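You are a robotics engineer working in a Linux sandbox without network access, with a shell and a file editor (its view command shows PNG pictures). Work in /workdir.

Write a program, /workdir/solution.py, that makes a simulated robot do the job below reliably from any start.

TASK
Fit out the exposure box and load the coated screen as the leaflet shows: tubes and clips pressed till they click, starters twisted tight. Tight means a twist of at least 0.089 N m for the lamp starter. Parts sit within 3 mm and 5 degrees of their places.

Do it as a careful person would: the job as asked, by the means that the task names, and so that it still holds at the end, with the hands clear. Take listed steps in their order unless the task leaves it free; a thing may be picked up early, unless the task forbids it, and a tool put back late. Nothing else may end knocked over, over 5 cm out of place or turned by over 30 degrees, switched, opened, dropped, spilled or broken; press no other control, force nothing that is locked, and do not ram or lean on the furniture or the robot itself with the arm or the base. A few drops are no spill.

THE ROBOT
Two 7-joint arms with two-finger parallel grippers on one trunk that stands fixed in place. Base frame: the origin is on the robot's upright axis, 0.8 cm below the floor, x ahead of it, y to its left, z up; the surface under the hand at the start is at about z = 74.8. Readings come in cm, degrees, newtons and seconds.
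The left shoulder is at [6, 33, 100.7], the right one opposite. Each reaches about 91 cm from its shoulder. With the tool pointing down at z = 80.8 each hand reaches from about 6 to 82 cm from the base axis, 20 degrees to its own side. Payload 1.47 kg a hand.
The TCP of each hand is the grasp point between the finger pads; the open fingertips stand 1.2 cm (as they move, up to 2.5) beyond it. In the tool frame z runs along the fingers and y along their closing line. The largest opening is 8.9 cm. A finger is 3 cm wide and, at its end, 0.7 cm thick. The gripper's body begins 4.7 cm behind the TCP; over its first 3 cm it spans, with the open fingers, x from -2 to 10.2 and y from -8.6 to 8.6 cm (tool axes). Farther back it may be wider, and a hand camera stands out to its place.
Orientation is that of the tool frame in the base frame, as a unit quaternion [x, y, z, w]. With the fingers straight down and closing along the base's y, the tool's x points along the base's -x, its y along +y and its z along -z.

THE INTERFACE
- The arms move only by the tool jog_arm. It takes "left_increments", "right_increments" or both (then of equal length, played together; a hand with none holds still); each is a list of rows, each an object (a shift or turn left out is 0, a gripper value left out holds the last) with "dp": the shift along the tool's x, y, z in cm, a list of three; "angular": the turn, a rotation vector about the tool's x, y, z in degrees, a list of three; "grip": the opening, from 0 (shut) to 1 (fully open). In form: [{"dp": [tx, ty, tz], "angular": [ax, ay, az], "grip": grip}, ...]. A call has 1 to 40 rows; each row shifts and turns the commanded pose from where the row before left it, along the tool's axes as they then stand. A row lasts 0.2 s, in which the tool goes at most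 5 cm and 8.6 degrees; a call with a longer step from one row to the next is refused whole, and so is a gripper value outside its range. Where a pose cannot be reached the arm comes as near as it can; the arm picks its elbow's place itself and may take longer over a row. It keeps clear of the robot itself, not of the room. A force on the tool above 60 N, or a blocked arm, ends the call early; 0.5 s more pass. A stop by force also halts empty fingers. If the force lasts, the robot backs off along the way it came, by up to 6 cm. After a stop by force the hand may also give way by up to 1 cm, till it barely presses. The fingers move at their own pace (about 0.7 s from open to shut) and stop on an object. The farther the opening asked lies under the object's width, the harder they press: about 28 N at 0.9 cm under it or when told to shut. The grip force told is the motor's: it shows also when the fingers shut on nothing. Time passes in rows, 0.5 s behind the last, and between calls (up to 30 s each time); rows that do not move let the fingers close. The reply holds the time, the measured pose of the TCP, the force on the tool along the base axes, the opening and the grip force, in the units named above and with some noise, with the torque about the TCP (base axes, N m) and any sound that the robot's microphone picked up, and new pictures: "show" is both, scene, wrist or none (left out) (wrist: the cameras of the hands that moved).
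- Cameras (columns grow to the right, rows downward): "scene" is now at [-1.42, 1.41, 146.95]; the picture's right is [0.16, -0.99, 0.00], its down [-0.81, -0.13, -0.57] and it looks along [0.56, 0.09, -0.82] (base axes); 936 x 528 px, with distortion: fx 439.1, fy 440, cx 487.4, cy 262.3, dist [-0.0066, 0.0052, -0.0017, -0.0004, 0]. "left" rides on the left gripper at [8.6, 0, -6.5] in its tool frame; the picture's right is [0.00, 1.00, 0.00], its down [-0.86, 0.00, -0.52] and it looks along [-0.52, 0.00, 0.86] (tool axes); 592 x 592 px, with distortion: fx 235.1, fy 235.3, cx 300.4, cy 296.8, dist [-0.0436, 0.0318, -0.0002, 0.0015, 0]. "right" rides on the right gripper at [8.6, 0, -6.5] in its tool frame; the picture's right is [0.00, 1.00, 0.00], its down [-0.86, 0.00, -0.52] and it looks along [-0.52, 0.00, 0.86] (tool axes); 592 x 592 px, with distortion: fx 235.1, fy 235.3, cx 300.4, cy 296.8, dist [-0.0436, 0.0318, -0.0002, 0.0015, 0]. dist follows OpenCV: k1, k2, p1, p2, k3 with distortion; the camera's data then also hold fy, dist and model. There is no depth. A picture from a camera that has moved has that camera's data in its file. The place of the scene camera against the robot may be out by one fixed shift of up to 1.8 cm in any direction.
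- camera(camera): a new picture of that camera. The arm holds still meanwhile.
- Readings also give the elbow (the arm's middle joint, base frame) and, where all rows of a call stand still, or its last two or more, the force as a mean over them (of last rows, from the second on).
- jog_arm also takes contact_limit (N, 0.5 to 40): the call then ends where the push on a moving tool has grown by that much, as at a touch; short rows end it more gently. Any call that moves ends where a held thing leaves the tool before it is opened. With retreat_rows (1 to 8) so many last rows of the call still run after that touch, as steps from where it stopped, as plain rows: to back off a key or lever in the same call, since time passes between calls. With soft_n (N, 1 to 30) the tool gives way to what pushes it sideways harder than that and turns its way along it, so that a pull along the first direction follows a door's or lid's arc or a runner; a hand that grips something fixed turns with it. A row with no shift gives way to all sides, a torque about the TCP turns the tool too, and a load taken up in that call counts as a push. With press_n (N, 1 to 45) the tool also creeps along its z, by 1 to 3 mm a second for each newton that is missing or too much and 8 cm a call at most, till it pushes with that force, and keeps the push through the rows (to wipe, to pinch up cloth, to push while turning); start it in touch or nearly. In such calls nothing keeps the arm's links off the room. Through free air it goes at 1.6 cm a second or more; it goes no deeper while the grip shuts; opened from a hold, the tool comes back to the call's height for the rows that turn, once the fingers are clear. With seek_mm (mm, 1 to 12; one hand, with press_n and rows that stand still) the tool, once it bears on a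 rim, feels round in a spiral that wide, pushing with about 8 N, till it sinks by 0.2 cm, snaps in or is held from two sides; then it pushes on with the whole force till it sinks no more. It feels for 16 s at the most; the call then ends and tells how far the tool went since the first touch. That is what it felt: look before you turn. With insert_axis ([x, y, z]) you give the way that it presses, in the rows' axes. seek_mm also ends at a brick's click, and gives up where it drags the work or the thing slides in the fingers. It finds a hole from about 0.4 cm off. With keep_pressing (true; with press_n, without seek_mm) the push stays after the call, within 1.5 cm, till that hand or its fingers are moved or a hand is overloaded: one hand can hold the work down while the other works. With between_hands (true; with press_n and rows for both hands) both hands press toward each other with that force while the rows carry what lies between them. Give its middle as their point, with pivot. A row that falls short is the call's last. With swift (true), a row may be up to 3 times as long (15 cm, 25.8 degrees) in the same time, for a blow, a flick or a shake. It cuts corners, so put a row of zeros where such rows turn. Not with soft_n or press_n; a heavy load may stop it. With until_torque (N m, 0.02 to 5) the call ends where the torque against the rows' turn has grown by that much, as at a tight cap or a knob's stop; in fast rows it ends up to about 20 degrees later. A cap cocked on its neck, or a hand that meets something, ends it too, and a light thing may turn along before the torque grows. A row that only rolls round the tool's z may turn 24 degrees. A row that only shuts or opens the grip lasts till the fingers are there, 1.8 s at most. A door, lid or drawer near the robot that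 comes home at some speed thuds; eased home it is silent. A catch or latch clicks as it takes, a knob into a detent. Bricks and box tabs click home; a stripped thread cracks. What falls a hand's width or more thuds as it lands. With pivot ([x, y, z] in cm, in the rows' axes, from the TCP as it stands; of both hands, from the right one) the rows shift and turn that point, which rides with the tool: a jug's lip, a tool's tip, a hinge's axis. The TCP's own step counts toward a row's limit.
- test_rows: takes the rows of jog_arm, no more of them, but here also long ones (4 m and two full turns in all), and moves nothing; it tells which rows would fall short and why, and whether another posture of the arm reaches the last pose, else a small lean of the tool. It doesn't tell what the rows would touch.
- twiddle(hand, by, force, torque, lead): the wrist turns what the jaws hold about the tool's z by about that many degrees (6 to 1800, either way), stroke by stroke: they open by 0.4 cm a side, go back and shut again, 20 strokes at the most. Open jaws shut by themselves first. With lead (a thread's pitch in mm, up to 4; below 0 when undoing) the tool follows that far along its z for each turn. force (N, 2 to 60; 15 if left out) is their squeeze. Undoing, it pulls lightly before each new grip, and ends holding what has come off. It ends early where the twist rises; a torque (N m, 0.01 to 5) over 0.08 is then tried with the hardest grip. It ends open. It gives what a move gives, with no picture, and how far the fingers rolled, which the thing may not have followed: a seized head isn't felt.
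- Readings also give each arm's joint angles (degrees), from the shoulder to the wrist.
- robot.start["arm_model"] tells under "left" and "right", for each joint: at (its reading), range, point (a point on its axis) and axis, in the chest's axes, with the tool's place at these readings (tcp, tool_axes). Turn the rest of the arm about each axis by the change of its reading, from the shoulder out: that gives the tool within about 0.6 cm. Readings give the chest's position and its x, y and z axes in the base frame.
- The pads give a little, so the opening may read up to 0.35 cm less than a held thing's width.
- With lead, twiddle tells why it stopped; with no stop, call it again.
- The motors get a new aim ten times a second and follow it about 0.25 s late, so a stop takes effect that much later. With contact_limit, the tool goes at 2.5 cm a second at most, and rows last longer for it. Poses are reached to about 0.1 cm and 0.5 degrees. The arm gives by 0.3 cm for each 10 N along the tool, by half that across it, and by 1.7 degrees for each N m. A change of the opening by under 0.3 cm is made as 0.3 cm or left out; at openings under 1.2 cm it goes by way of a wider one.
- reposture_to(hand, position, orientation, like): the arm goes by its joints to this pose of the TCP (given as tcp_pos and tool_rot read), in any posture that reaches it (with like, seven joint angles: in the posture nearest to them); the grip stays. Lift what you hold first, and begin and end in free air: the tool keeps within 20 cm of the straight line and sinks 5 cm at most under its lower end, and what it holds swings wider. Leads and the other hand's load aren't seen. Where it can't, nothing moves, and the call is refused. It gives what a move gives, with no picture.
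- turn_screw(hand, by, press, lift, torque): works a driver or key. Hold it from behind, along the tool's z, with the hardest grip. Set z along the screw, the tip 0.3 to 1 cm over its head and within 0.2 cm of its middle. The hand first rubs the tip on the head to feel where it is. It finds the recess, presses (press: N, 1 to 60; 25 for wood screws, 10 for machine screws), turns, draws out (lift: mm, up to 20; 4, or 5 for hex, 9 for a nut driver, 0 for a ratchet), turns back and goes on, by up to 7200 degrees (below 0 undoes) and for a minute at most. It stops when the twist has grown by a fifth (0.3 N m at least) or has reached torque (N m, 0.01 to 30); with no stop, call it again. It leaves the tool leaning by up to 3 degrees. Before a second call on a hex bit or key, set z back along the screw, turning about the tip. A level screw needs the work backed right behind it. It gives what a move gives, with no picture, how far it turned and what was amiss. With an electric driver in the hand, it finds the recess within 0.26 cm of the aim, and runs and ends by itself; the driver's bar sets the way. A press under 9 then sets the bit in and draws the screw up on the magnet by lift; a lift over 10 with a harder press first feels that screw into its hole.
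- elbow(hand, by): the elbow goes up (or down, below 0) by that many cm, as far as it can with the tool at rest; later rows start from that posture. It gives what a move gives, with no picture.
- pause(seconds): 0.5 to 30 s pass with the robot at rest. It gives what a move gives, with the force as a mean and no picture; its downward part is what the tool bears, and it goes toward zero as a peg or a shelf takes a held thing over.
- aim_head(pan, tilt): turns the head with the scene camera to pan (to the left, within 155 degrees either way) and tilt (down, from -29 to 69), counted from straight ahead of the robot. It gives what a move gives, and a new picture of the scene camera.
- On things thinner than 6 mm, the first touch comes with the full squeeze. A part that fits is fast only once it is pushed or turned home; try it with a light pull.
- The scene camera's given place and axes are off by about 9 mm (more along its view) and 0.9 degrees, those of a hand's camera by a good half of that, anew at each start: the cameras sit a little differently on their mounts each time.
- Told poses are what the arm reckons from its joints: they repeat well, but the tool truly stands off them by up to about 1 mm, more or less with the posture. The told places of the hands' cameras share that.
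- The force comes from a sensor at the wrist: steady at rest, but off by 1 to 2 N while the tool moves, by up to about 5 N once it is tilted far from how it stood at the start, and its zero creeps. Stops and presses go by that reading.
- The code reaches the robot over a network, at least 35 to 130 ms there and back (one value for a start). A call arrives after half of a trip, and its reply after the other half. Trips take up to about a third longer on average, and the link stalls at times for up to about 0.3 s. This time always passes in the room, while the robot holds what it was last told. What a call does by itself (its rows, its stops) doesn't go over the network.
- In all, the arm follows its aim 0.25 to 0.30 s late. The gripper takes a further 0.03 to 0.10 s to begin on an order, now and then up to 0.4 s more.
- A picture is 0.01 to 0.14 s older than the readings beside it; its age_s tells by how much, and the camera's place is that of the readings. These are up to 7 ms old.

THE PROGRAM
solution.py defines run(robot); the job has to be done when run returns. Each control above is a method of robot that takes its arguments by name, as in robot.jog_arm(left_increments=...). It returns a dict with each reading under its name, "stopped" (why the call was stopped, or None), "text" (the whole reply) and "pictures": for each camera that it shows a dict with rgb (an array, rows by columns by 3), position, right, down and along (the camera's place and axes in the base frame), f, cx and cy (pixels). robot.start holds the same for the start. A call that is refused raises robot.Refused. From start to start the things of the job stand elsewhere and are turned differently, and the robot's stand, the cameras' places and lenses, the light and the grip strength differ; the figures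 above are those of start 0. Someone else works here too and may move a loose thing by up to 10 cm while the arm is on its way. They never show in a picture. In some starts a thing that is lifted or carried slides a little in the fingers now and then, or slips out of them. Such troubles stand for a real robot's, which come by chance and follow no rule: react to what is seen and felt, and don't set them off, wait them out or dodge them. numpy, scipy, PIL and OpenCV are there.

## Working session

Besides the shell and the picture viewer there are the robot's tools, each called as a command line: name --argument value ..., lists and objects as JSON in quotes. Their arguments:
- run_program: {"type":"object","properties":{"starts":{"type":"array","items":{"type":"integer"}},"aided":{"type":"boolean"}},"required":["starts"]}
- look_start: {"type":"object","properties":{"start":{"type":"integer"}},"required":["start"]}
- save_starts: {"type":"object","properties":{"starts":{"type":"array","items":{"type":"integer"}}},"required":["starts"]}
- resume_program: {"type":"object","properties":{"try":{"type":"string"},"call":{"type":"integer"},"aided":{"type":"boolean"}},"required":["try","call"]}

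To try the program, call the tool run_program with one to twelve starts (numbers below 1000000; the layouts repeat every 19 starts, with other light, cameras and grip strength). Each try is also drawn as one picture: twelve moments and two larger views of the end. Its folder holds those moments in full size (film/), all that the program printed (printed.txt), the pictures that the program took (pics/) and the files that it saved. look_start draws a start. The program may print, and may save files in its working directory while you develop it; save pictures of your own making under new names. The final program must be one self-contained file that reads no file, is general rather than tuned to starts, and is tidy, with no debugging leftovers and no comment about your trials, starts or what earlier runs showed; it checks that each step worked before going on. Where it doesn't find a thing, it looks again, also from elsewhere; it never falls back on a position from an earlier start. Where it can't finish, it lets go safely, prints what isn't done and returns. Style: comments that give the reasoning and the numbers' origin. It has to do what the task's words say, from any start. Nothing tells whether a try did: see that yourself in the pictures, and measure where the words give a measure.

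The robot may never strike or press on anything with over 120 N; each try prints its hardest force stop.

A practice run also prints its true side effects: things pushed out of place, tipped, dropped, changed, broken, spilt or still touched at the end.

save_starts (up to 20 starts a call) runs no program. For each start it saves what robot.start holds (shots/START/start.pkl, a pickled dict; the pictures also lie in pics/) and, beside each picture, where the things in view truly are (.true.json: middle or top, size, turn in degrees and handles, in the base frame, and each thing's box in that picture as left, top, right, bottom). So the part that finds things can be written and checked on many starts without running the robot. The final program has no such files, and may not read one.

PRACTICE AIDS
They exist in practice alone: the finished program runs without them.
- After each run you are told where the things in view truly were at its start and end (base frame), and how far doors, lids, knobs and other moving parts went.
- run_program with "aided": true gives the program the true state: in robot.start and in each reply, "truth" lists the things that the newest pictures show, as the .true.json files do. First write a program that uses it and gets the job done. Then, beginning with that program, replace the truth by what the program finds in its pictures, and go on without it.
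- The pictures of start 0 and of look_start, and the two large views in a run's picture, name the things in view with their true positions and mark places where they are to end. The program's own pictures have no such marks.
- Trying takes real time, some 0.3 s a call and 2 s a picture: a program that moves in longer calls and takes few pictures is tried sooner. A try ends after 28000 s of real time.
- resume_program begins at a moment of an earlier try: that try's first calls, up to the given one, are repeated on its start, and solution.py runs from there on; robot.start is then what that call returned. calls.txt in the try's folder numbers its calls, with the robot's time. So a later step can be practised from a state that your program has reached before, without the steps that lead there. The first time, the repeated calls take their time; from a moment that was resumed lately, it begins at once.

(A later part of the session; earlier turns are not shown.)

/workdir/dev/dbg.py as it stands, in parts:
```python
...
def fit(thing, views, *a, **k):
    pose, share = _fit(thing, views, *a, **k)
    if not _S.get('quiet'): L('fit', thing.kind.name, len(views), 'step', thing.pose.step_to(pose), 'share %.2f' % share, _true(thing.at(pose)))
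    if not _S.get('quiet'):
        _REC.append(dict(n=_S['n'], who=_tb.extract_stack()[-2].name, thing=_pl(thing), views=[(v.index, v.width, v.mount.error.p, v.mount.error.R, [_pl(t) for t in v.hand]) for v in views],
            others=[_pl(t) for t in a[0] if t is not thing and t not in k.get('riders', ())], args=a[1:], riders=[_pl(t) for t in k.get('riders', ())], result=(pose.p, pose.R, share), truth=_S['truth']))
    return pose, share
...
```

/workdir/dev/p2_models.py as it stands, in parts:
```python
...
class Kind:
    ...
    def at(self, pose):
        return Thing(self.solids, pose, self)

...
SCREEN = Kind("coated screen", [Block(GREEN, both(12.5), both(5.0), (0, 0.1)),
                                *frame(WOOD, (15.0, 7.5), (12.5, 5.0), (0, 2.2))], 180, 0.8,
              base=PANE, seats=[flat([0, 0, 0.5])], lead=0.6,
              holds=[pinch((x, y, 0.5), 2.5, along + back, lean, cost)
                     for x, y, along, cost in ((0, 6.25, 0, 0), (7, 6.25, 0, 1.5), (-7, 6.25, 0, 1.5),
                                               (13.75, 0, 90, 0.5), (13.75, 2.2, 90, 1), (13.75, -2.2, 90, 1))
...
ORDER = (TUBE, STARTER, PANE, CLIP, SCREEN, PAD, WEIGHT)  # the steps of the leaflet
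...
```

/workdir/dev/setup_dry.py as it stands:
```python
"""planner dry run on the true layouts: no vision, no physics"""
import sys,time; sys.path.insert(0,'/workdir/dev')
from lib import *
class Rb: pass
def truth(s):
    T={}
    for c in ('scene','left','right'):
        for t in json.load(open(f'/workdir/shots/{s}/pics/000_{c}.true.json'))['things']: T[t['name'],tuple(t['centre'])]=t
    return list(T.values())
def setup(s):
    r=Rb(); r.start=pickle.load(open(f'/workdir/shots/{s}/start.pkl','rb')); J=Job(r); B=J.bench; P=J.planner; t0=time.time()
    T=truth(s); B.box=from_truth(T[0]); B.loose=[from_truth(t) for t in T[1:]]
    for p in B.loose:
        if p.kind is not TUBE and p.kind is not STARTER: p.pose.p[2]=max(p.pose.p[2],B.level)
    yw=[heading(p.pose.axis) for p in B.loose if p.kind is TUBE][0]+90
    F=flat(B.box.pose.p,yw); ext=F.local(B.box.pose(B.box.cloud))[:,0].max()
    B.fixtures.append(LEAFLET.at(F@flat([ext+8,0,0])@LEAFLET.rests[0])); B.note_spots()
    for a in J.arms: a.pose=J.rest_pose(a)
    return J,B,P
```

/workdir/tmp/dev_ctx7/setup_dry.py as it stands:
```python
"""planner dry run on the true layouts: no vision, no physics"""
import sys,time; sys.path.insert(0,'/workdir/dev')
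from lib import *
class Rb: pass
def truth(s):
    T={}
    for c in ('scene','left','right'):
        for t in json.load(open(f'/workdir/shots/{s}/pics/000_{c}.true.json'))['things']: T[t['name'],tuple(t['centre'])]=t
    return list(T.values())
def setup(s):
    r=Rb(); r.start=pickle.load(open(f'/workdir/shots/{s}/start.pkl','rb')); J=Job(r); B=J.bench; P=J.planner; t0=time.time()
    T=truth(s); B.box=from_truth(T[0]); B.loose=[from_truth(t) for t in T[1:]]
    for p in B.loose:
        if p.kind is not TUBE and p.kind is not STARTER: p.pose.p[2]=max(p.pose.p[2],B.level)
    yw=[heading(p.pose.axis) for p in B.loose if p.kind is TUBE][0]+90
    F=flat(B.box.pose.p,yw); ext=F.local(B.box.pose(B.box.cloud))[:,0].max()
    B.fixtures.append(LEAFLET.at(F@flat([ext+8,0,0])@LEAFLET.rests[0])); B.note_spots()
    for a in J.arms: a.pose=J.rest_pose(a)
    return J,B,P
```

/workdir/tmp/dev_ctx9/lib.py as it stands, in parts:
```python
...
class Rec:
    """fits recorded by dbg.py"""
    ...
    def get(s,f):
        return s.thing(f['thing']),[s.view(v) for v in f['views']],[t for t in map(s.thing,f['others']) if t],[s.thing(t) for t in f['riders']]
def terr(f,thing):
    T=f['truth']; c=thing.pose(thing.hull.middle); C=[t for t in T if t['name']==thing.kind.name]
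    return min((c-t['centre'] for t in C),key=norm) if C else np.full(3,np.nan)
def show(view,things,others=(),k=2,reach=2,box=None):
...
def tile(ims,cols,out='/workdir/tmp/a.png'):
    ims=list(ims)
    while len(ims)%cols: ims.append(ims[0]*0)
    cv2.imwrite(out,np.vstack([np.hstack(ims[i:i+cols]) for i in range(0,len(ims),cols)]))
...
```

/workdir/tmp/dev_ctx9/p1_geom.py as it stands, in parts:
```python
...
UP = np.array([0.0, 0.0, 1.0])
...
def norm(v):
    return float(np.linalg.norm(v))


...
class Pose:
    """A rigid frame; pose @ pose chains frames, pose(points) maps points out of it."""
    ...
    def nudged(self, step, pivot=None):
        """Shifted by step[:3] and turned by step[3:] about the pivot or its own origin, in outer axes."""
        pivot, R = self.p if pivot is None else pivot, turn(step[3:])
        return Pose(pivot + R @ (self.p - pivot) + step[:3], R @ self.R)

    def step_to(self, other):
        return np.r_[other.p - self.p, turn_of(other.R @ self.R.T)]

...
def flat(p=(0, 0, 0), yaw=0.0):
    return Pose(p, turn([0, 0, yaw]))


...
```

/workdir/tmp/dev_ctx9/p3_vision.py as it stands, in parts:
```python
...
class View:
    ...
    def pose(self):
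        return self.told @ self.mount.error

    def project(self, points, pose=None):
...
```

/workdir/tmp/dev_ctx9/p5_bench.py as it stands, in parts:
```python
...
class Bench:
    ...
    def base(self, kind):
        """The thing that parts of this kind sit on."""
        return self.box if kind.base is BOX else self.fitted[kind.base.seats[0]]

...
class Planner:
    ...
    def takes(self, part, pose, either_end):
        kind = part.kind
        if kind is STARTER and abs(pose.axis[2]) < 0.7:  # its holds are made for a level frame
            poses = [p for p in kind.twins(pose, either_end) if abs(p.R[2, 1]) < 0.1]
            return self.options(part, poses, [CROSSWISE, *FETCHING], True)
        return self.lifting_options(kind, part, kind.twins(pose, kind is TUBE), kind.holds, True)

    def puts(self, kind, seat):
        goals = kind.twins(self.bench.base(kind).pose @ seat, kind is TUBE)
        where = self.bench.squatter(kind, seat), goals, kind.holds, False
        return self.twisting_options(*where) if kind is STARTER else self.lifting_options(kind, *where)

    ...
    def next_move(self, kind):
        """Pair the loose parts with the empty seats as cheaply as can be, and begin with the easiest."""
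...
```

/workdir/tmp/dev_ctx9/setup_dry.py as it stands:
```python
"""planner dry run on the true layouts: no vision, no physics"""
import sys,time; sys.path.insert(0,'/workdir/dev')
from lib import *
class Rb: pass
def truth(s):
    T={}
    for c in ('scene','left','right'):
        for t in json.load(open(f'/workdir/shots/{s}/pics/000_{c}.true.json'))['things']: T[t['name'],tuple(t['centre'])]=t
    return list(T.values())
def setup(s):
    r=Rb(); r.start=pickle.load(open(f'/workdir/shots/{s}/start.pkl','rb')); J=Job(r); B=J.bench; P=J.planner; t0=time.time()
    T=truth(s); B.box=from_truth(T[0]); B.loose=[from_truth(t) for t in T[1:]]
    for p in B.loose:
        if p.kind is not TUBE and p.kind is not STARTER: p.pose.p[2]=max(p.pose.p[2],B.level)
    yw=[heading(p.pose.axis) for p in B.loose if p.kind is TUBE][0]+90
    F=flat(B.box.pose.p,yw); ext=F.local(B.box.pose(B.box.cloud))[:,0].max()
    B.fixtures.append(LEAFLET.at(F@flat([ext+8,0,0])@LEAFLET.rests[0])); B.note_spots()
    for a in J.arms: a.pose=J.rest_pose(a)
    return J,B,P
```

```bash
cd /workdir && cat dev/lib.py dev/pic.py dev/tinhand.py
```

```text
import os,glob,json,pickle
_d=os.path.dirname(os.path.abspath(__file__))
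def source(upto=99): return ''.join(open(f).read() for f in sorted(glob.glob(_d+'/p[0-9]*_*.py')) if int(os.path.basename(f)[1])<=upto)
exec(compile(source(),'all_src','exec'))
from tools import grid
np.set_printoptions(linewidth=200,precision=2,suppress=True)
TC=Pose([8.6,0,-6.5],np.array([[0,1,0],[-0.8557,0,-0.5175],[-0.5175,0,0.8557]]).T)
def loadview(path,mount=None,width=8.88):
    d=json.load(open(path+'.json')); d['rgb']=cv2.imread(path+'.png')[...,::-1]
    v=View(d,mount); v.rgb=d['rgb']
    if 'scene' not in path:
        v.tool=v.told@TC.inv(); v.hand=[Thing(gripper(width,BLACK if width>8 else HIDES),v.tool)]
    return v
def draw(view,things,others=(),k=2,crop=None,flip=True):
    im=cv2.resize(view.rgb[...,::-1].astype(np.uint8),None,fx=k,fy=k,interpolation=cv2.INTER_CUBIC)
    for t in things:
        l,n,p=outline(t,view,[o for o in list(others)+list(things) if o is not t])
        for q in view.project(t.pose(l)): cv2.circle(im,(int(round((q[0]+0.5)*k-0.5)),int(round((q[1]+0.5)*k-0.5))),1,(0,0,255),-1)
    if crop:
        c=view.project(things[0].pose(things[0].hull.middle))*k; im=cv2.getRectSubPix(im,(crop,crop),(float(c[0]),float(c[1])))
    return np.ascontiguousarray(im[::-1,::-1]) if flip else im
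def shapefit(make,par,free,pose,views,mount=None,psig=(1,1,1,1e-3,1e-3,3),reaches=(6,4,3,2,2,2),others=(),calfit=True):
    """dev: fit shape parameters too (make(par)->solids); edge points ride with their solid's scaled coordinates"""
    from scipy.optimize import least_squares
    par=dict(par)
    for reach in reaches:
        sol=make(par); th=Thing(sol,pose); F=[]
        for v in views:
            l,n,p=outline(th,v,others)
            if not len(l): continue
            px=v.project(pose(l)); off,cl=find_edges(v,px,n,p,reach)
            D=np.array([np.abs(s.distance(l))+(0 if s.paint>PLAIN else 9)+_edgedist(s,l) for s in sol]); own=D.argmin(0)
            F.append((v,l,n,px+off[:,None]*n,cl,own))
        e0=mount.error if mount else None
        def un(x):
            q=dict(par); q.update({k:par[k]+x[12+i] for i,k in enumerate(free)})
            return q,pose.nudged(x[:6]*psig),(e0.nudged(x[6:12]*calfit) if mount else None)
        def res(x):
            q,ps,e=un(x); s2=make(q); out=[]
            for v,l,n,ed,cl,own in F:
                l2=l.copy()
                for j in np.unique(own):
                    a,b=sol[j],s2[j]; m=own==j; rel=(l[m]-a.middle); sc=np.tile(b.half/a.half,(m.sum(),1))
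                    if getattr(a,'bore',0):
                        inner=np.hypot(rel[:,0],rel[:,1])<(a.bore+a.radius)/2; sc[inner,:2]=b.bore/a.bore
                    l2[m]=b.middle+rel*sc
                out.append(((v.project(ps(l2),v.told@e if e is not None and v.mount is mount else None)-ed)*n).sum(1)*cl)
            return np.concatenate(out+[x*0.3])
        r=least_squares(res,np.zeros(12+len(free)),loss='cauchy',f_scale=0.2*reach,max_nfev=15)
        par,pose,e=un(r.x)
        if mount: mount.error=e
    print('n',len(r.fun),'med|res| %.2f'%np.median(np.abs(r.fun)),'pose',pose.p,'yaw %.2f'%pose.yaw,pose.axis, *(('cal',mount.error.p,turn_of(mount.error.R)) if mount else ()))
    print({k:round(float(par[k]),2) for k in free})
    return par,pose
def _edgedist(s,l):
    if isinstance(s,Block):
        q=np.sort(np.abs(np.abs(l-s.middle)-s.half),1); return q[:,1]
    return 0
def cal0(side):
    p,R,_=pickle.load(open(_d+'/../tmp/cal6.pkl','rb'))[0,side]; m=Mount(); m.error=Pose(p,R); return m
def ortho(v,pose,w,h,res=0.05):
    a=(np.arange(int(w/res))+0.5)*res-w/2; b=(np.arange(int(h/res))+0.5)*res-h/2
    Pn=pose(np.stack([*np.meshgrid(a,-b),np.zeros((len(b),len(a)))],-1)); m=v.project(Pn).astype(np.float32)
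    return cv2.remap(v.rgb[...,::-1].astype(np.uint8),m,None,cv2.INTER_CUBIC)
def gridded(v,pose,w,h,res):
    im=ortho(v,pose,w,h,res)
    for x in range(-int(w/2),int(w/2)+1):
        for y in range(-int(h/2),int(h/2)+1):
            cv2.circle(im,(int((x+w/2)/res),int((h/2-y)/res)),2 if x%5==0 and y%5==0 else 0,(0,0,255),-1)
    return im

def survey_views(s):
    LOG,T=pickle.load(open(_d+f'/../data/{s}/log.pkl','rb'))
    fs=sorted(g[:-4] for g in glob.glob(_d+f'/../data/{s}/*.png') if '000_' not in g)
    M={'left':Mount(),'right':Mount()}; V={'left':[],'right':[]}
    for f in fs[1:]:
        side=f.split('_')[-1]; V[side].append(loadview(f,M[side]))
    return loadview(fs[0]),V,T
KINDS={k.name:k for k in (BOX,)+ORDER}
def from_truth(t):
    k=KINDS[t['name']]; c=vec(*t['centre']); h=t['foot_top_z'][1]-t['foot_top_z'][0]
    if k is TUBE or (k is STARTER and h<3.3): return k.at(flat(c,t['yaw'])@lying())
    if k is STARTER: return k.at(flat(c))
    th=k.at(Pose()); return k.at(flat(c-th.hull.middle,t['yaw']))

class Rec:
    """fits recorded by dbg.py"""
    def __init__(s,run):
        s.dir=run if os.path.isdir(run) else _d+'/../data/'+run
        s.fits=pickle.load(open(s.dir+'/fits.pkl','rb'))
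        s.pics=sorted((g[:-4] for g in glob.glob(s.dir+'/pics/*.png') if '/000_' not in g),key=lambda g:int(os.path.basename(g).split('_')[0]))
    def thing(s,t):
        K=dict(KINDS,leaflet=LEAFLET); return K[t[0]].at(Pose(t[1],t[2])) if t[0] else None
    def view(s,v):
        i,w,p,R,hand=v; m=Mount(); m.error=Pose(p,R); view=loadview(s.pics[i-1],m,w); view.tool=Pose(*hand[0][1:])
        view.hand=[Thing(gripper(w),view.tool)]+[s.thing(t) for t in hand[1:]]; view.path=s.pics[i-1]; return view
    def get(s,f):
        return s.thing(f['thing']),[s.view(v) for v in f['views']],[t for t in map(s.thing,f['others']) if t],[s.thing(t) for t in f['riders']]
def terr(f,thing):
    T=f['truth']; c=thing.pose(thing.hull.middle); C=[t for t in T if t['name']==thing.kind.name]
    return min((c-t['centre'] for t in C),key=norm) if C else np.full(3,np.nan)
def show(view,things,others=(),k=2,reach=2,box=None):
    im=cv2.resize(view.rgb[...,::-1].astype(np.uint8),None,fx=k,fy=k,interpolation=cv2.INTER_CUBIC)
    for t in things:
        l,n,p=outline(t,view,list(others)+list(things))
        if not len(l): continue
        px=view.project(t.pose(l)); off,cl=find_edges(view,px,n,p,reach)
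        for q,nn,o,c in zip(px,n,off,cl):
            cv2.circle(im,tuple(((q+.5)*k).astype(int)),1,(0,255,0) if c>.5 and abs(o)<1 else (0,0,255),-1)
    return im if box is None else im[int(box[1]*k):int(box[3]*k),int(box[0]*k):int(box[2]*k)]
def tile(ims,cols,out='/workdir/tmp/a.png'):
    ims=list(ims)
    while len(ims)%cols: ims.append(ims[0]*0)
    cv2.imwrite(out,np.vstack([np.hstack(ims[i:i+cols]) for i in range(0,len(ims),cols)]))
def bench_at(R,n,who='recover_box'):
    f=[f for f in R.fits if f['n']==n and f['who']==who][0]; t,V,O,Ri=R.get(f); B=Bench()
    B.box=t if t.kind is BOX else [o for o in O if o.kind is BOX][0]
    B.loose=[o for o in O if o.kind not in (BOX,LEAFLET)]; B.fixtures+=[o for o in O if o.kind is LEAFLET]
    for r in Ri: B.fitted[[s for s in r.kind.seats if s not in B.fitted][0]]=r
    return f,t,V,B
"""pic.py run box k cols n1 n2 ... : pictures by p-number, with the last fit made on each drawn in"""
import sys; sys.path.insert(0,'/workdir/dev')
from lib import *
box=list(map(int,sys.argv[1].split(','))); k=float(sys.argv[2]); cols=int(sys.argv[3]); ims=[]
for a in sys.argv[4:]:
    if '_' in a: R=Rec(a); continue
    n=int(a); F=[f for f in R.fits if f['views'] and f['views'][-1][0]==n and f['who']!='review']
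    G=[f for f in F if f['who']!='follow_box'] or F
    if G:
        f=max(G,key=lambda f:f['result'][2]); t,V,O,Ri=R.get(f); im=show(V[-1],[t.at(Pose(*f['result'][:2]))],O+Ri,k,box=box)
    else: im=show(loadview(R.pics[n-1]),[],k=k,box=box)
    im=np.ascontiguousarray(im); cv2.putText(im,a,(3,14),0,0.5,(0,255,255),1); ims.append(im)
tile(ims,cols)
"""replay all in-hand fits of large parts, forced suspect; print those that differ from the truth"""
import sys; sys.path.insert(0,'/workdir/dev')
from lib import *
import time
n=bad=0
for d in sorted(glob.glob('/workdir/data/%s_*'%sys.argv[1])):
    if not os.path.exists(d+'/fits.pkl'): continue
    R=Rec(d)
    for f in R.fits:
        if f['who']!='measure_grasp': continue
        if KINDS[f['thing'][0]].size<5: continue
        t,V,O,_=R.get(f); t0=time.time()
        p=fit_in_hand(t,V[0].tool,V[0],O,len(sys.argv)>2); dt=time.time()-t0
        sh=fit(t.at(p),V,O,[1e-3]*6,(2,))[1]; old=Pose(*f['result'][:2]); n+=1
        c=p(t.hull.middle); C=[x for x in f['truth'] if x['name']==t.kind.name]
        tt=min(C,key=lambda x:norm(c-x['centre']))['tilt'] if C else -1
        if norm(old.step_to(p)[3:])>1.5 or norm(old.p-p.p)>0.15 or abs(tt-angle_between(p.axis,UP))>3 and t.kind is not TUBE:
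            print(d[-11:],f['n'],t.kind.name,'old',terr(f,t.at(old)),'%.2f'%f['result'][2],'new',terr(f,t.at(p)),'%.2f'%sh,'tilt %.0f true %d'%(angle_between(p.axis,UP),tt),'%.1fs'%dt)
print(n)
```

```bash
cd /workdir && export OMP_NUM_THREADS=1 OPENBLAS_NUM_THREADS=1 && python3 - <<'E'
import sys; sys.path.insert(0,'dev')
from lib import *
R=Rec('041_start89'); ims=[]
for f in R.fits:
    if f['thing'][0]=='steel weight' and f['n'] in (917,919,942,948):
        t,V,O,Ri=R.get(f); t.pose=Pose(*f['result'][:2])
        if f['n']==948 and t.pose.p[1]<8: continue
        for v in V:
            c=v.project(t.pose([0,0,2.5])); r=int(235/norm(t.pose.p-v.pose.p)*5.5); k=300/(2*r)
            im=show(v,[t],O,k); c=(c+.5)*k
            ims.append(cv2.getRectSubPix(im,(300,300),(float(c[0]),float(c[1]))))
tile(ims,4)
print([t for t in R.fits[-1]['truth'] if 'weight' in t['name']])
E
```

```text
[{'name': 'steel weight', 'centre': [64.0, 16.7, 86.3], 'size': [4.4, 4.4, 6.3], 'yaw': 30.0, 'tilt': 8, 'foot_top_z': [82.8, 89.9]}, {'name': 'steel weight', 'centre': [61.0, 1.0, 86.1], 'size': [4.4, 4.4, 6.3], 'yaw': 101.0, 'tilt': 0, 'foot_top_z': [82.9, 89.2]}]
```

View /workdir/tmp/a.png

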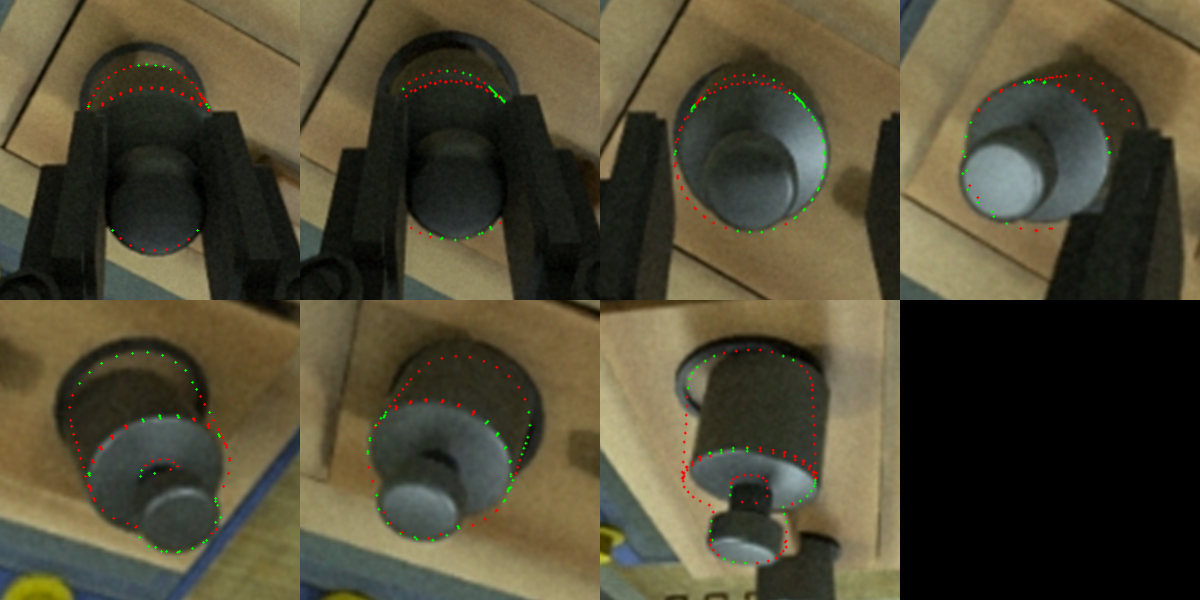

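```bash
cd /workdir && echo "in-hand weight fits with big step or big error:"; grep -H "in hand steel" data/03[2569]_*/log.txt data/041*/log.txt | python3 -c "
import sys,re,numpy as np
n=0;S=[]
for l in sys.stdin:
    v=[np.array(x.split(),float) for x in re.findall(r'\[([-\d. ]+)\]',l)]
    if len(v)<4: continue
    n+=1; sh=float(re.search(r'share (\S+)',l).group(1)); S.append((sh,np.linalg.norm(v[2][:2]),np.linalg.norm(v[3][:2]),v[2][2],v[3][2]))
    if np.linalg.norm(v[1])>2 or np.linalg.norm(v[2])>0.3 or np.linalg.norm(v[3])>0.3: print(l[5:].strip()[:220])
S=np.array(S);print(n,np.percentile(S,[5,25,50,75,95],axis=0).round(2))
"; echo; echo "weight lay_in:"; for f in data/03[2569]_*/log.txt data/041*/log.txt; do sed -n '/===== steel/,$p' $f | grep -A3 " lay_in" | grep -E "=> (True|False) off|=> -?[0-9]" | sed -E 's/.*=> (-?[0-9.]+) F.*/\1/; s/.*=> (True|False) off \[.* (\S+) *\] F.*/>\2;/' | tr '\n' ' '; done; echo; echo "screens:"; grep -H -B1 "WEIGHT coated" data/03[2569]_*/log.txt data/041*/log.txt data/029*/log.txt| grep -v "^--" | sed -E 's/.*(0.._start[0-9]+).*in hand.*\] (\[.*\]) share.*now err \[.*\]( tilt [0-9]+)?/\1 \2 \3/; s/.*WEIGHT coated screen/ W/' | paste - - | awk '{print}' | sort -t W -k2 -n | tail -32
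```

```text
in-hand weight fits with big step or big error:
035_start53/log.txt:[855 1337 p100]   in hand steel weight step [ 0.  0. -0.] [-0.  0.  0.] share 0.27 was err [-0.19  0.01 -0.3 ] tilt 1 now err [-0.19  0.01 -0.3 ] tilt 1
035_start53/log.txt:[857 1340 p101]   in hand steel weight step [-0.02 -0.02 -0.19] [0.2 3.8 0. ] share 0.42 was err [-0.2  -0.02 -0.27] tilt 1 now err [-0.09 -0.03 -0.1 ] tilt 1
041_start80/log.txt:[737 1176 p94]   in hand steel weight step [-0.02 -0.   -0.1 ] [-0.   3.5  0. ] share 0.37 was err [-0.13  0.01 -0.07] now err [-0.02  0.05  0.01]
041_start89/log.txt:[919 1438 p109]   in hand steel weight step [-0.    0.   -0.09] [-0.  -8.1 -0. ] share 0.42 was err [-0.01  0.03 -0.07] tilt 1 now err [-0.39 -0.11  0.08] tilt 1
192 [[ 0.18  0.02  0.02 -0.14 -0.14]
 [ 0.29  0.05  0.05 -0.05 -0.04]
 [ 0.38  0.08  0.08  0.01  0.02]
 [ 0.49  0.12  0.11  0.09  0.09]
 [ 0.57  0.16  0.16  0.16  0.16]]

weight lay_in:
0.10 >0.07; 0.06 >0.05; 0.10 >0.08; 0.12 >0.12; 0.14 >0.14; 0.10 >0.1; 0.24 >0.26; -0.07 >-0.06; 0.09 >0.06; 0.09 >0.09; -0.05 >-0.05; 0.27 >0.27; 0.07 >0.07; 0.08 >0.08; 0.08 >0.08; -0.01 >-0.01; 0.08 >0.08; -0.24 >-0.24; 0.03 >0.03; 0.07 >0.07; 0.23 >0.24; -0.03 >-0.03; 0.05 >0.05; 0.14 >0.14; 0.09 >0.09; 0.11 >0.11; 0.11 >0.11; 0.06 >0.06; 0.24 >0.22; 0.07 >0.07; -0.02 >-0.02; -0.01 >-0.01; 0.06 >0.06; 0.06 >0.06; 0.09 >0.09; 0.07 >0.07; 0.12 >0.12; 0.04 >0.04; -0.04 >-0.04; -0.02 >-0.02; -0.16 >-0.16; 0.08 >0.08; 0.09 >0.09; 0.04 >0.04; 0.05 >0.05; -0.00 >-0.; 0.02 >0.02; -0.13 >-0.13; 0.10 >0.1; 0.04 >0.04; -0.05 >-0.05; -0.15 >-0.15; 0.03 >0.03; -0.03 >-0.03; 0.13 >0.13; 0.01 >0.01; -0.07 >-0.07; 0.09 >0.09; 0.15 >0.15; 0.10 >0.1; 0.05 >0.05; -0.01 >-0.01; 0.11 >0.11; 0.17 >0.17; -0.08 >-0.08; 0.08 >0.08; -0.03 >-0.03; 0.00 >0.; -0.10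 >-0.1; 0.06 >0.06; 0.07 >0.07; -0.03 >-0.03; 0.08 >0.08; 0.03 >0.03; 0.00 >0.; 0.02 >0.02; -0.12 >-0.12; -0.01 >-0.01; 0.13 >0.13; 0.06 >0.06; -0.09 >-0.09; 0.12 >0.12; 0.04 >0.04; -0.02 >-0.02; -0.10 >-0.1; 0.22 >0.21; 0.07 >0.07; 0.02 >0.02; 
screens:
029_start44 [-0.5 -0.4  0. ] 	 W 2.8 squeeze 28 w 2.49
032_start59 [-3.1  0.4 -1.2]  tilt 2	 W 2.9 w 2.52
036_start63 [ 0.1 -0.3  0.2] 	 W 2.9 w 2.48
041_start86 [-0.1 -0.3 -0. ] 	 W 2.9 w 2.53
039_start71 [ 4.4 -1.   0.6]  tilt 4	 W 3.1 w 2.55
039_start76 [-0.1 -0.   0.1]  tilt 2	 W 3.1 w 2.50
039_start75 [ 0.3  0.4 -0.3] 	 W 3.2 w 2.49
029_start44 [-0.  -0.3  0.1] 	 W 3.3 squeeze 28 w 2.49
029_start61 [-0.4 -0.1  0. ]  tilt 1	 W 3.4 squeeze 28 w 2.49
036_start58 [-0.  -0.1 -0. ]  tilt 2	 W 3.4 w 2.52
032_start47 [-0.1 -0.6  0.1] 	 W 3.5 w 2.49
039_start69 [-0.3 -0.1 -0. ]  tilt 2	 W 3.5 w 2.48
029_start59 [-0.5  0.1 -0.2]  tilt 1	 W 3.6 squeeze 28 w 2.52
032_start44 [-0.1 -0.3  0.1] 	 W 3.6 w 2.49
041_start82 [-0.8 -0.2 -0.1]  tilt 1	 W 3.6 w 2.48
029_start47 [ 0.4 -0.3 -0.2]  tilt 1	 W 3.7 squeeze 28 w 2.49
032_start53 [-1.  -0.3 -0. ]  tilt 1	 W 3.7 w 2.51
036_start56 [-0.3 -0.   0.1] 	 W 3.7 w 2.48
036_start64 [-1.2 -0.3  0. ]  tilt 2	 W 3.7 w 2.52
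039_start68 [ 1.  -0.3  0.1]  tilt 1	 W 3.8 w 2.47
029_start46 [ 0.4 -0.   0.1]  tilt 1	 W 3.9 squeeze 28 w 2.52
035_start53 [-1.  -0.2  0.1]  tilt 1	 W 4.1 w 2.51
029_start53 [-1.1 -0.2  0.1]  tilt 1	 W 4.2 squeeze 28 w 2.51
032_start46 [ 0.5 -0.2  0. ]  tilt 1	 W 4.2 w 2.48
035_start46 [ 0.4 -0.2 -0.1]  tilt 1	 W 4.2 w 2.52
035_start53 [-0.1 -0.1  0.1] 	 W 4.2 w 2.51
029_start46 [ 1.1 -0.4 -0. ]  tilt 1	 W 4.4 squeeze 28 w 2.48
041_start87 [-7.5 -0.5 -0. ]  tilt 8	 W 4.7 w 2.64
041_start87 [ 8.4 -0.2 -0. ]  tilt 8	 W 4.8 w 2.64
041_start87 [ 8.5 -0.5  0.1]  tilt 8	 W 5.0 w 2.64
041_start87 [ 0.5  0.3 -0.1]  tilt 3	 W 5.2 w 2.48
041_start87 [ 5.4 -0.1 -0. ]  tilt 6	 W 5.7 w 2.64
```

```bash
cd /workdir && export OMP_NUM_THREADS=1 OPENBLAS_NUM_THREADS=1 && cat > dev/tscreen.py <<'E'
import sys; sys.path.insert(0,'/workdir/dev')
from setup_dry import *
kind=SCREEN
for s in range(19):
    J,B,P=setup(s)
    for k in ORDER[:ORDER.index(kind)]:
        B.loose=[p for p in B.loose if p.kind is not k]
        for x in k.seats: B.fitted[x]=k.at(B.base(k).pose@x)
    p=[p for p in B.loose if p.kind is kind][0]
    T=P.takes(p,p.pose,True); U=P.puts(kind,kind.seats[0]); D={}
    for key,t in T.items():
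        q=t.hold.tool([0,0,1.5]); name='short' if abs(q[0])>12 else 'mid' if abs(q[0])<3 else 'off'
        c=t.cost+U[key].cost-2*t.hold.cost if key in U else 100+t.cost-t.hold.cost
        D[name]=min(D.get(name,999),c)
    m=P.next_move(kind)
    print(s,{k:round(v,1) for k,v in sorted(D.items())},'->',m.take.hold.tool([0,0,1.5]).round(),round(m.cost,1),m.seat is not None)
E
python3 dev/tscreen.py; grep -H "WEIGHT coated" data/03[2569]_*/log.txt data/041*/log.txt | sed -E 's/.*(0.._start[0-9]+).*screen/\1/' | awk '{print $2}' | sort -n | tr '\n' ' '
```

```text
0 {'mid': np.float64(1.2), 'off': np.float64(0.0), 'short': np.float64(0.6)} -> [0. 6. 1.] 1.2 True
1 {'mid': np.float64(4.1), 'off': np.float64(0.4), 'short': np.float64(0.2)} -> [14.  0.  1.] 1.2 True
2 {'off': np.float64(104.6), 'short': np.float64(5.4)} -> [14.  0.  2.] 6.4 True
3 {'short': np.float64(6.1)} -> [14.  0.  2.] 7.1 True
4 {'short': np.float64(3.1)} -> [14. -2.  2.] 5.1 True
5 {'short': np.float64(5.9)} -> [14.  0.  2.] 7.1 True
6 {'mid': np.float64(7.9), 'off': np.float64(3.0), 'short': np.float64(3.5)} -> [14.  0.  2.] 4.5 True
7 {'mid': np.float64(1.7), 'off': np.float64(0.4), 'short': np.float64(0.1)} -> [14.  0.  1.] 1.1 True
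8 {'mid': np.float64(1.7), 'off': np.float64(0.5), 'short': np.float64(0.0)} -> [0. 6. 1.] 1.7 True
9 {'mid': np.float64(1.7), 'off': np.float64(0.4), 'short': np.float64(0.0)} -> [14.  0.  1.] 1.0 True
10 {'mid': np.float64(4.0), 'off': np.float64(0.3), 'short': np.float64(0.2)} -> [14.  0.  1.] 1.2 True
11 {'mid': np.float64(1.6), 'off': np.float64(0.4), 'short': np.float64(0.1)} -> [14.  0.  1.] 1.1 True
12 {'mid': np.float64(3.8), 'off': np.float64(0.2), 'short': np.float64(0.6)} -> [14.  0.  1.] 1.6 True
13 {'mid': np.float64(3.4), 'off': np.float64(0.7), 'short': np.float64(2.6)} -> [0. 6. 1.] 3.4 True
14 {'mid': np.float64(7.4), 'off': np.float64(3.0), 'short': np.float64(4.2)} -> [14. -0.  2.] 5.2 True
15 {'mid': np.float64(1.5), 'off': np.float64(0.3), 'short': np.float64(0.8)} -> [0. 6. 1.] 1.5 True
16 {'mid': np.float64(1.4), 'off': np.float64(0.2), 'short': np.float64(0.4)} -> [14.  0.  1.] 1.4 True
17 {'mid': np.float64(1.4), 'off': np.float64(0.2), 'short': np.float64(0.2)} -> [14.  0.  1.] 1.3 True
18 {'mid': np.float64(1.7), 'off': np.float64(0.5), 'short': np.float64(3.5)} -> [0. 6. 1.] 1.7 True
0.0 0.0 0.3 1.1 1.1 1.1 1.2 1.2 1.4 1.5 1.5 1.6 1.6 1.7 1.7 1.8 1.8 1.9 2.0 2.0 2.0 2.1 2.1 2.1 2.1 2.1 2.2 2.2 2.2 2.3 2.4 2.4 2.5 2.5 2.7 2.7 2.9 2.9 2.9 3.1 3.1 3.2 3.4 3.5 3.5 3.6 3.6 3.7 3.7 3.7 3.8 4.1 4.2 4.2 4.2 4.7 4.8 5.0 5.2 5.7 
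```

```bash
cd /workdir && export OMP_NUM_THREADS=1 OPENBLAS_NUM_THREADS=1
cat > dev/tlies.py <<'E'
"""replay checks of weights with propped starts"""
import sys; sys.path.insert(0,'/workdir/dev')
from lib import *
out=[]
for d in sorted(sum((glob.glob('/workdir/data/%s_*'%a) for a in sys.argv[1:]),[])):
    if not os.path.exists(d+'/fits.pkl'): continue
    R=Rec(d)
    for f in R.fits:
        if f['who']!='lies_at' or f['thing'][0]!='steel weight': continue
        t,V,O,_=R.get(f); goal=t.pose; sig=(0.3, 0.3, 0.2, 2, 2, 2)
        p0,s0=fit(t,V,O,sig)
        alt=[fit(t.at(goal.nudged(np.r_[0.25*UP,flat(yaw=yaw)([8,0,0])],goal([0,0,5]))),V,O,sig) for yaw in range(0,360,60)]
        alt=[a for a in alt if norm((a[0].p-goal.p)[:2])>0.3]
        p1,s1=max(alt,key=lambda a:a[1],default=(p0,0))
        out.append((s0,s1-s0))
        if s1-s0>-0.03 or s0<0.45: print(d[-11:],f['n'],len(V),'%.2f %.2f'%(s0,s1),goal.step_to(p1),terr(f,t.at(p0)))
print(len(out),np.percentile(out,[1,5,25,50,75,95],axis=0).T)
E
(python3 dev/tlies.py 041 035 > tmp/o1 & python3 dev/tlies.py 039 036 > tmp/o2; wait; cat tmp/o1 tmp/o2)
```

```text
035_start50 685 2 0.48 0.46 [ 0.02  0.66  0.2   7.39 -0.27 -0.02] [-0.05 -0.01 -0.05]
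035_start51 946 2 0.45 0.42 [ 0.54  0.33  0.21  3.97 -6.85  0.  ] [-0.08 -0.01 -0.02]
035_start53 836 2 0.49 0.50 [-0.59 -0.3   0.25 -3.86  7.4  -0.03] [-0.14  0.02 -0.04]
035_start54 697 2 0.51 0.49 [ 0.59 -0.35  0.19 -3.5  -5.85 -0.01] [-0.01  0.04 -0.08]
041_start79 871 2 0.42 0.42 [0.01 0.69 0.21 7.98 0.31 0.02] [-0.1   0.   -0.06]
041_start80 753 2 0.35 0.38 [ 0.64 -0.27  0.23 -3.98 -6.55 -0.01] [-0.17  0.04 -0.08]
041_start81 819 2 0.45 0.39 [0.05 0.73 0.25 8.08 0.59 0.04] [ 0.03 -0.12 -0.03]
041_start84 731 2 0.53 0.53 [ 0.63  0.3   0.2   3.93 -6.34  0.02] [-0.12 -0.02 -0.06]
041_start85 881 3 0.52 0.49 [-0.6   0.25  0.19  3.8   7.06  0.02] [-0.   -0.04  0.12]
041_start87 969 2 0.48 0.48 [0.1  0.69 0.1  7.76 0.3  0.02] [ 0.11 -0.09 -0.01]
041_start87 1003 2 0.52 0.51 [ 0.54  0.35  0.21  4.23 -6.83  0.02] [ 0.04 -0.09 -0.05]
041_start88 629 2 0.44 0.45 [0.15 0.72 0.25 7.46 0.08 0.01] [-0.08 -0.08 -0.02]
041_start89 898 2 0.50 0.50 [ 0.56  0.37  0.19  3.92 -6.88 -0.  ] [-0.01 -0.05  0.  ]
041_start89 942 2 0.45 0.52 [ 0.61 -0.19  0.18 -4.3  -6.93 -0.02] [-0.31  0.   -0.25]
041_start89 948 3 0.38 0.62 [ 0.61 -0.28  0.36 -3.21 -7.1   0.05] [-0.31 -0.03 -0.03]
041_start90 732 2 0.43 0.37 [-0.49  0.21  0.2   4.45  7.57 -0.  ] [-0.11  0.19 -0.25]
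76 [[ 0.37  0.44  0.5   0.57  0.63  0.67]
 [-0.19 -0.16 -0.13 -0.1  -0.06  0.01]]
036_start60 915 3 0.45 0.43 [-0.02  0.57  0.2   8.58  0.04  0.  ] [-0.    0.09 -0.1 ]
036_start62 822 2 0.42 0.48 [0.08 0.72 0.18 7.73 0.34 0.02] [ 0.05 -0.08 -0.06]
036_start63 843 2 0.56 0.56 [ 0.57  0.37  0.15  3.88 -6.85 -0.  ] [-0.17 -0.08  0.03]
036_start64 750 2 0.47 0.45 [-0.52  0.31  0.21  4.02  7.4   0.02] [-0.13 -0.03 -0.02]
039_start68 852 3 0.45 0.46 [-0.61  0.32  0.18  3.66  7.28  0.03] [ 0.09  0.05 -0.  ]
039_start69 665 2 0.45 0.48 [ 0.56  0.34  0.19  3.63 -6.6  -0.01] [-0.19 -0.1  -0.09]
039_start70 901 2 0.42 0.41 [ 0.56  0.28  0.12  3.92 -7.2  -0.01] [ 0.01 -0.14 -0.04]
039_start78 978 2 0.51 0.51 [ 0.52  0.38  0.17  4.37 -6.87  0.02] [-0.15 -0.06 -0.2 ]
80 [[ 0.42  0.45  0.52  0.57  0.61  0.65]
 [-0.19 -0.17 -0.13 -0.1  -0.08 -0.  ]]
```

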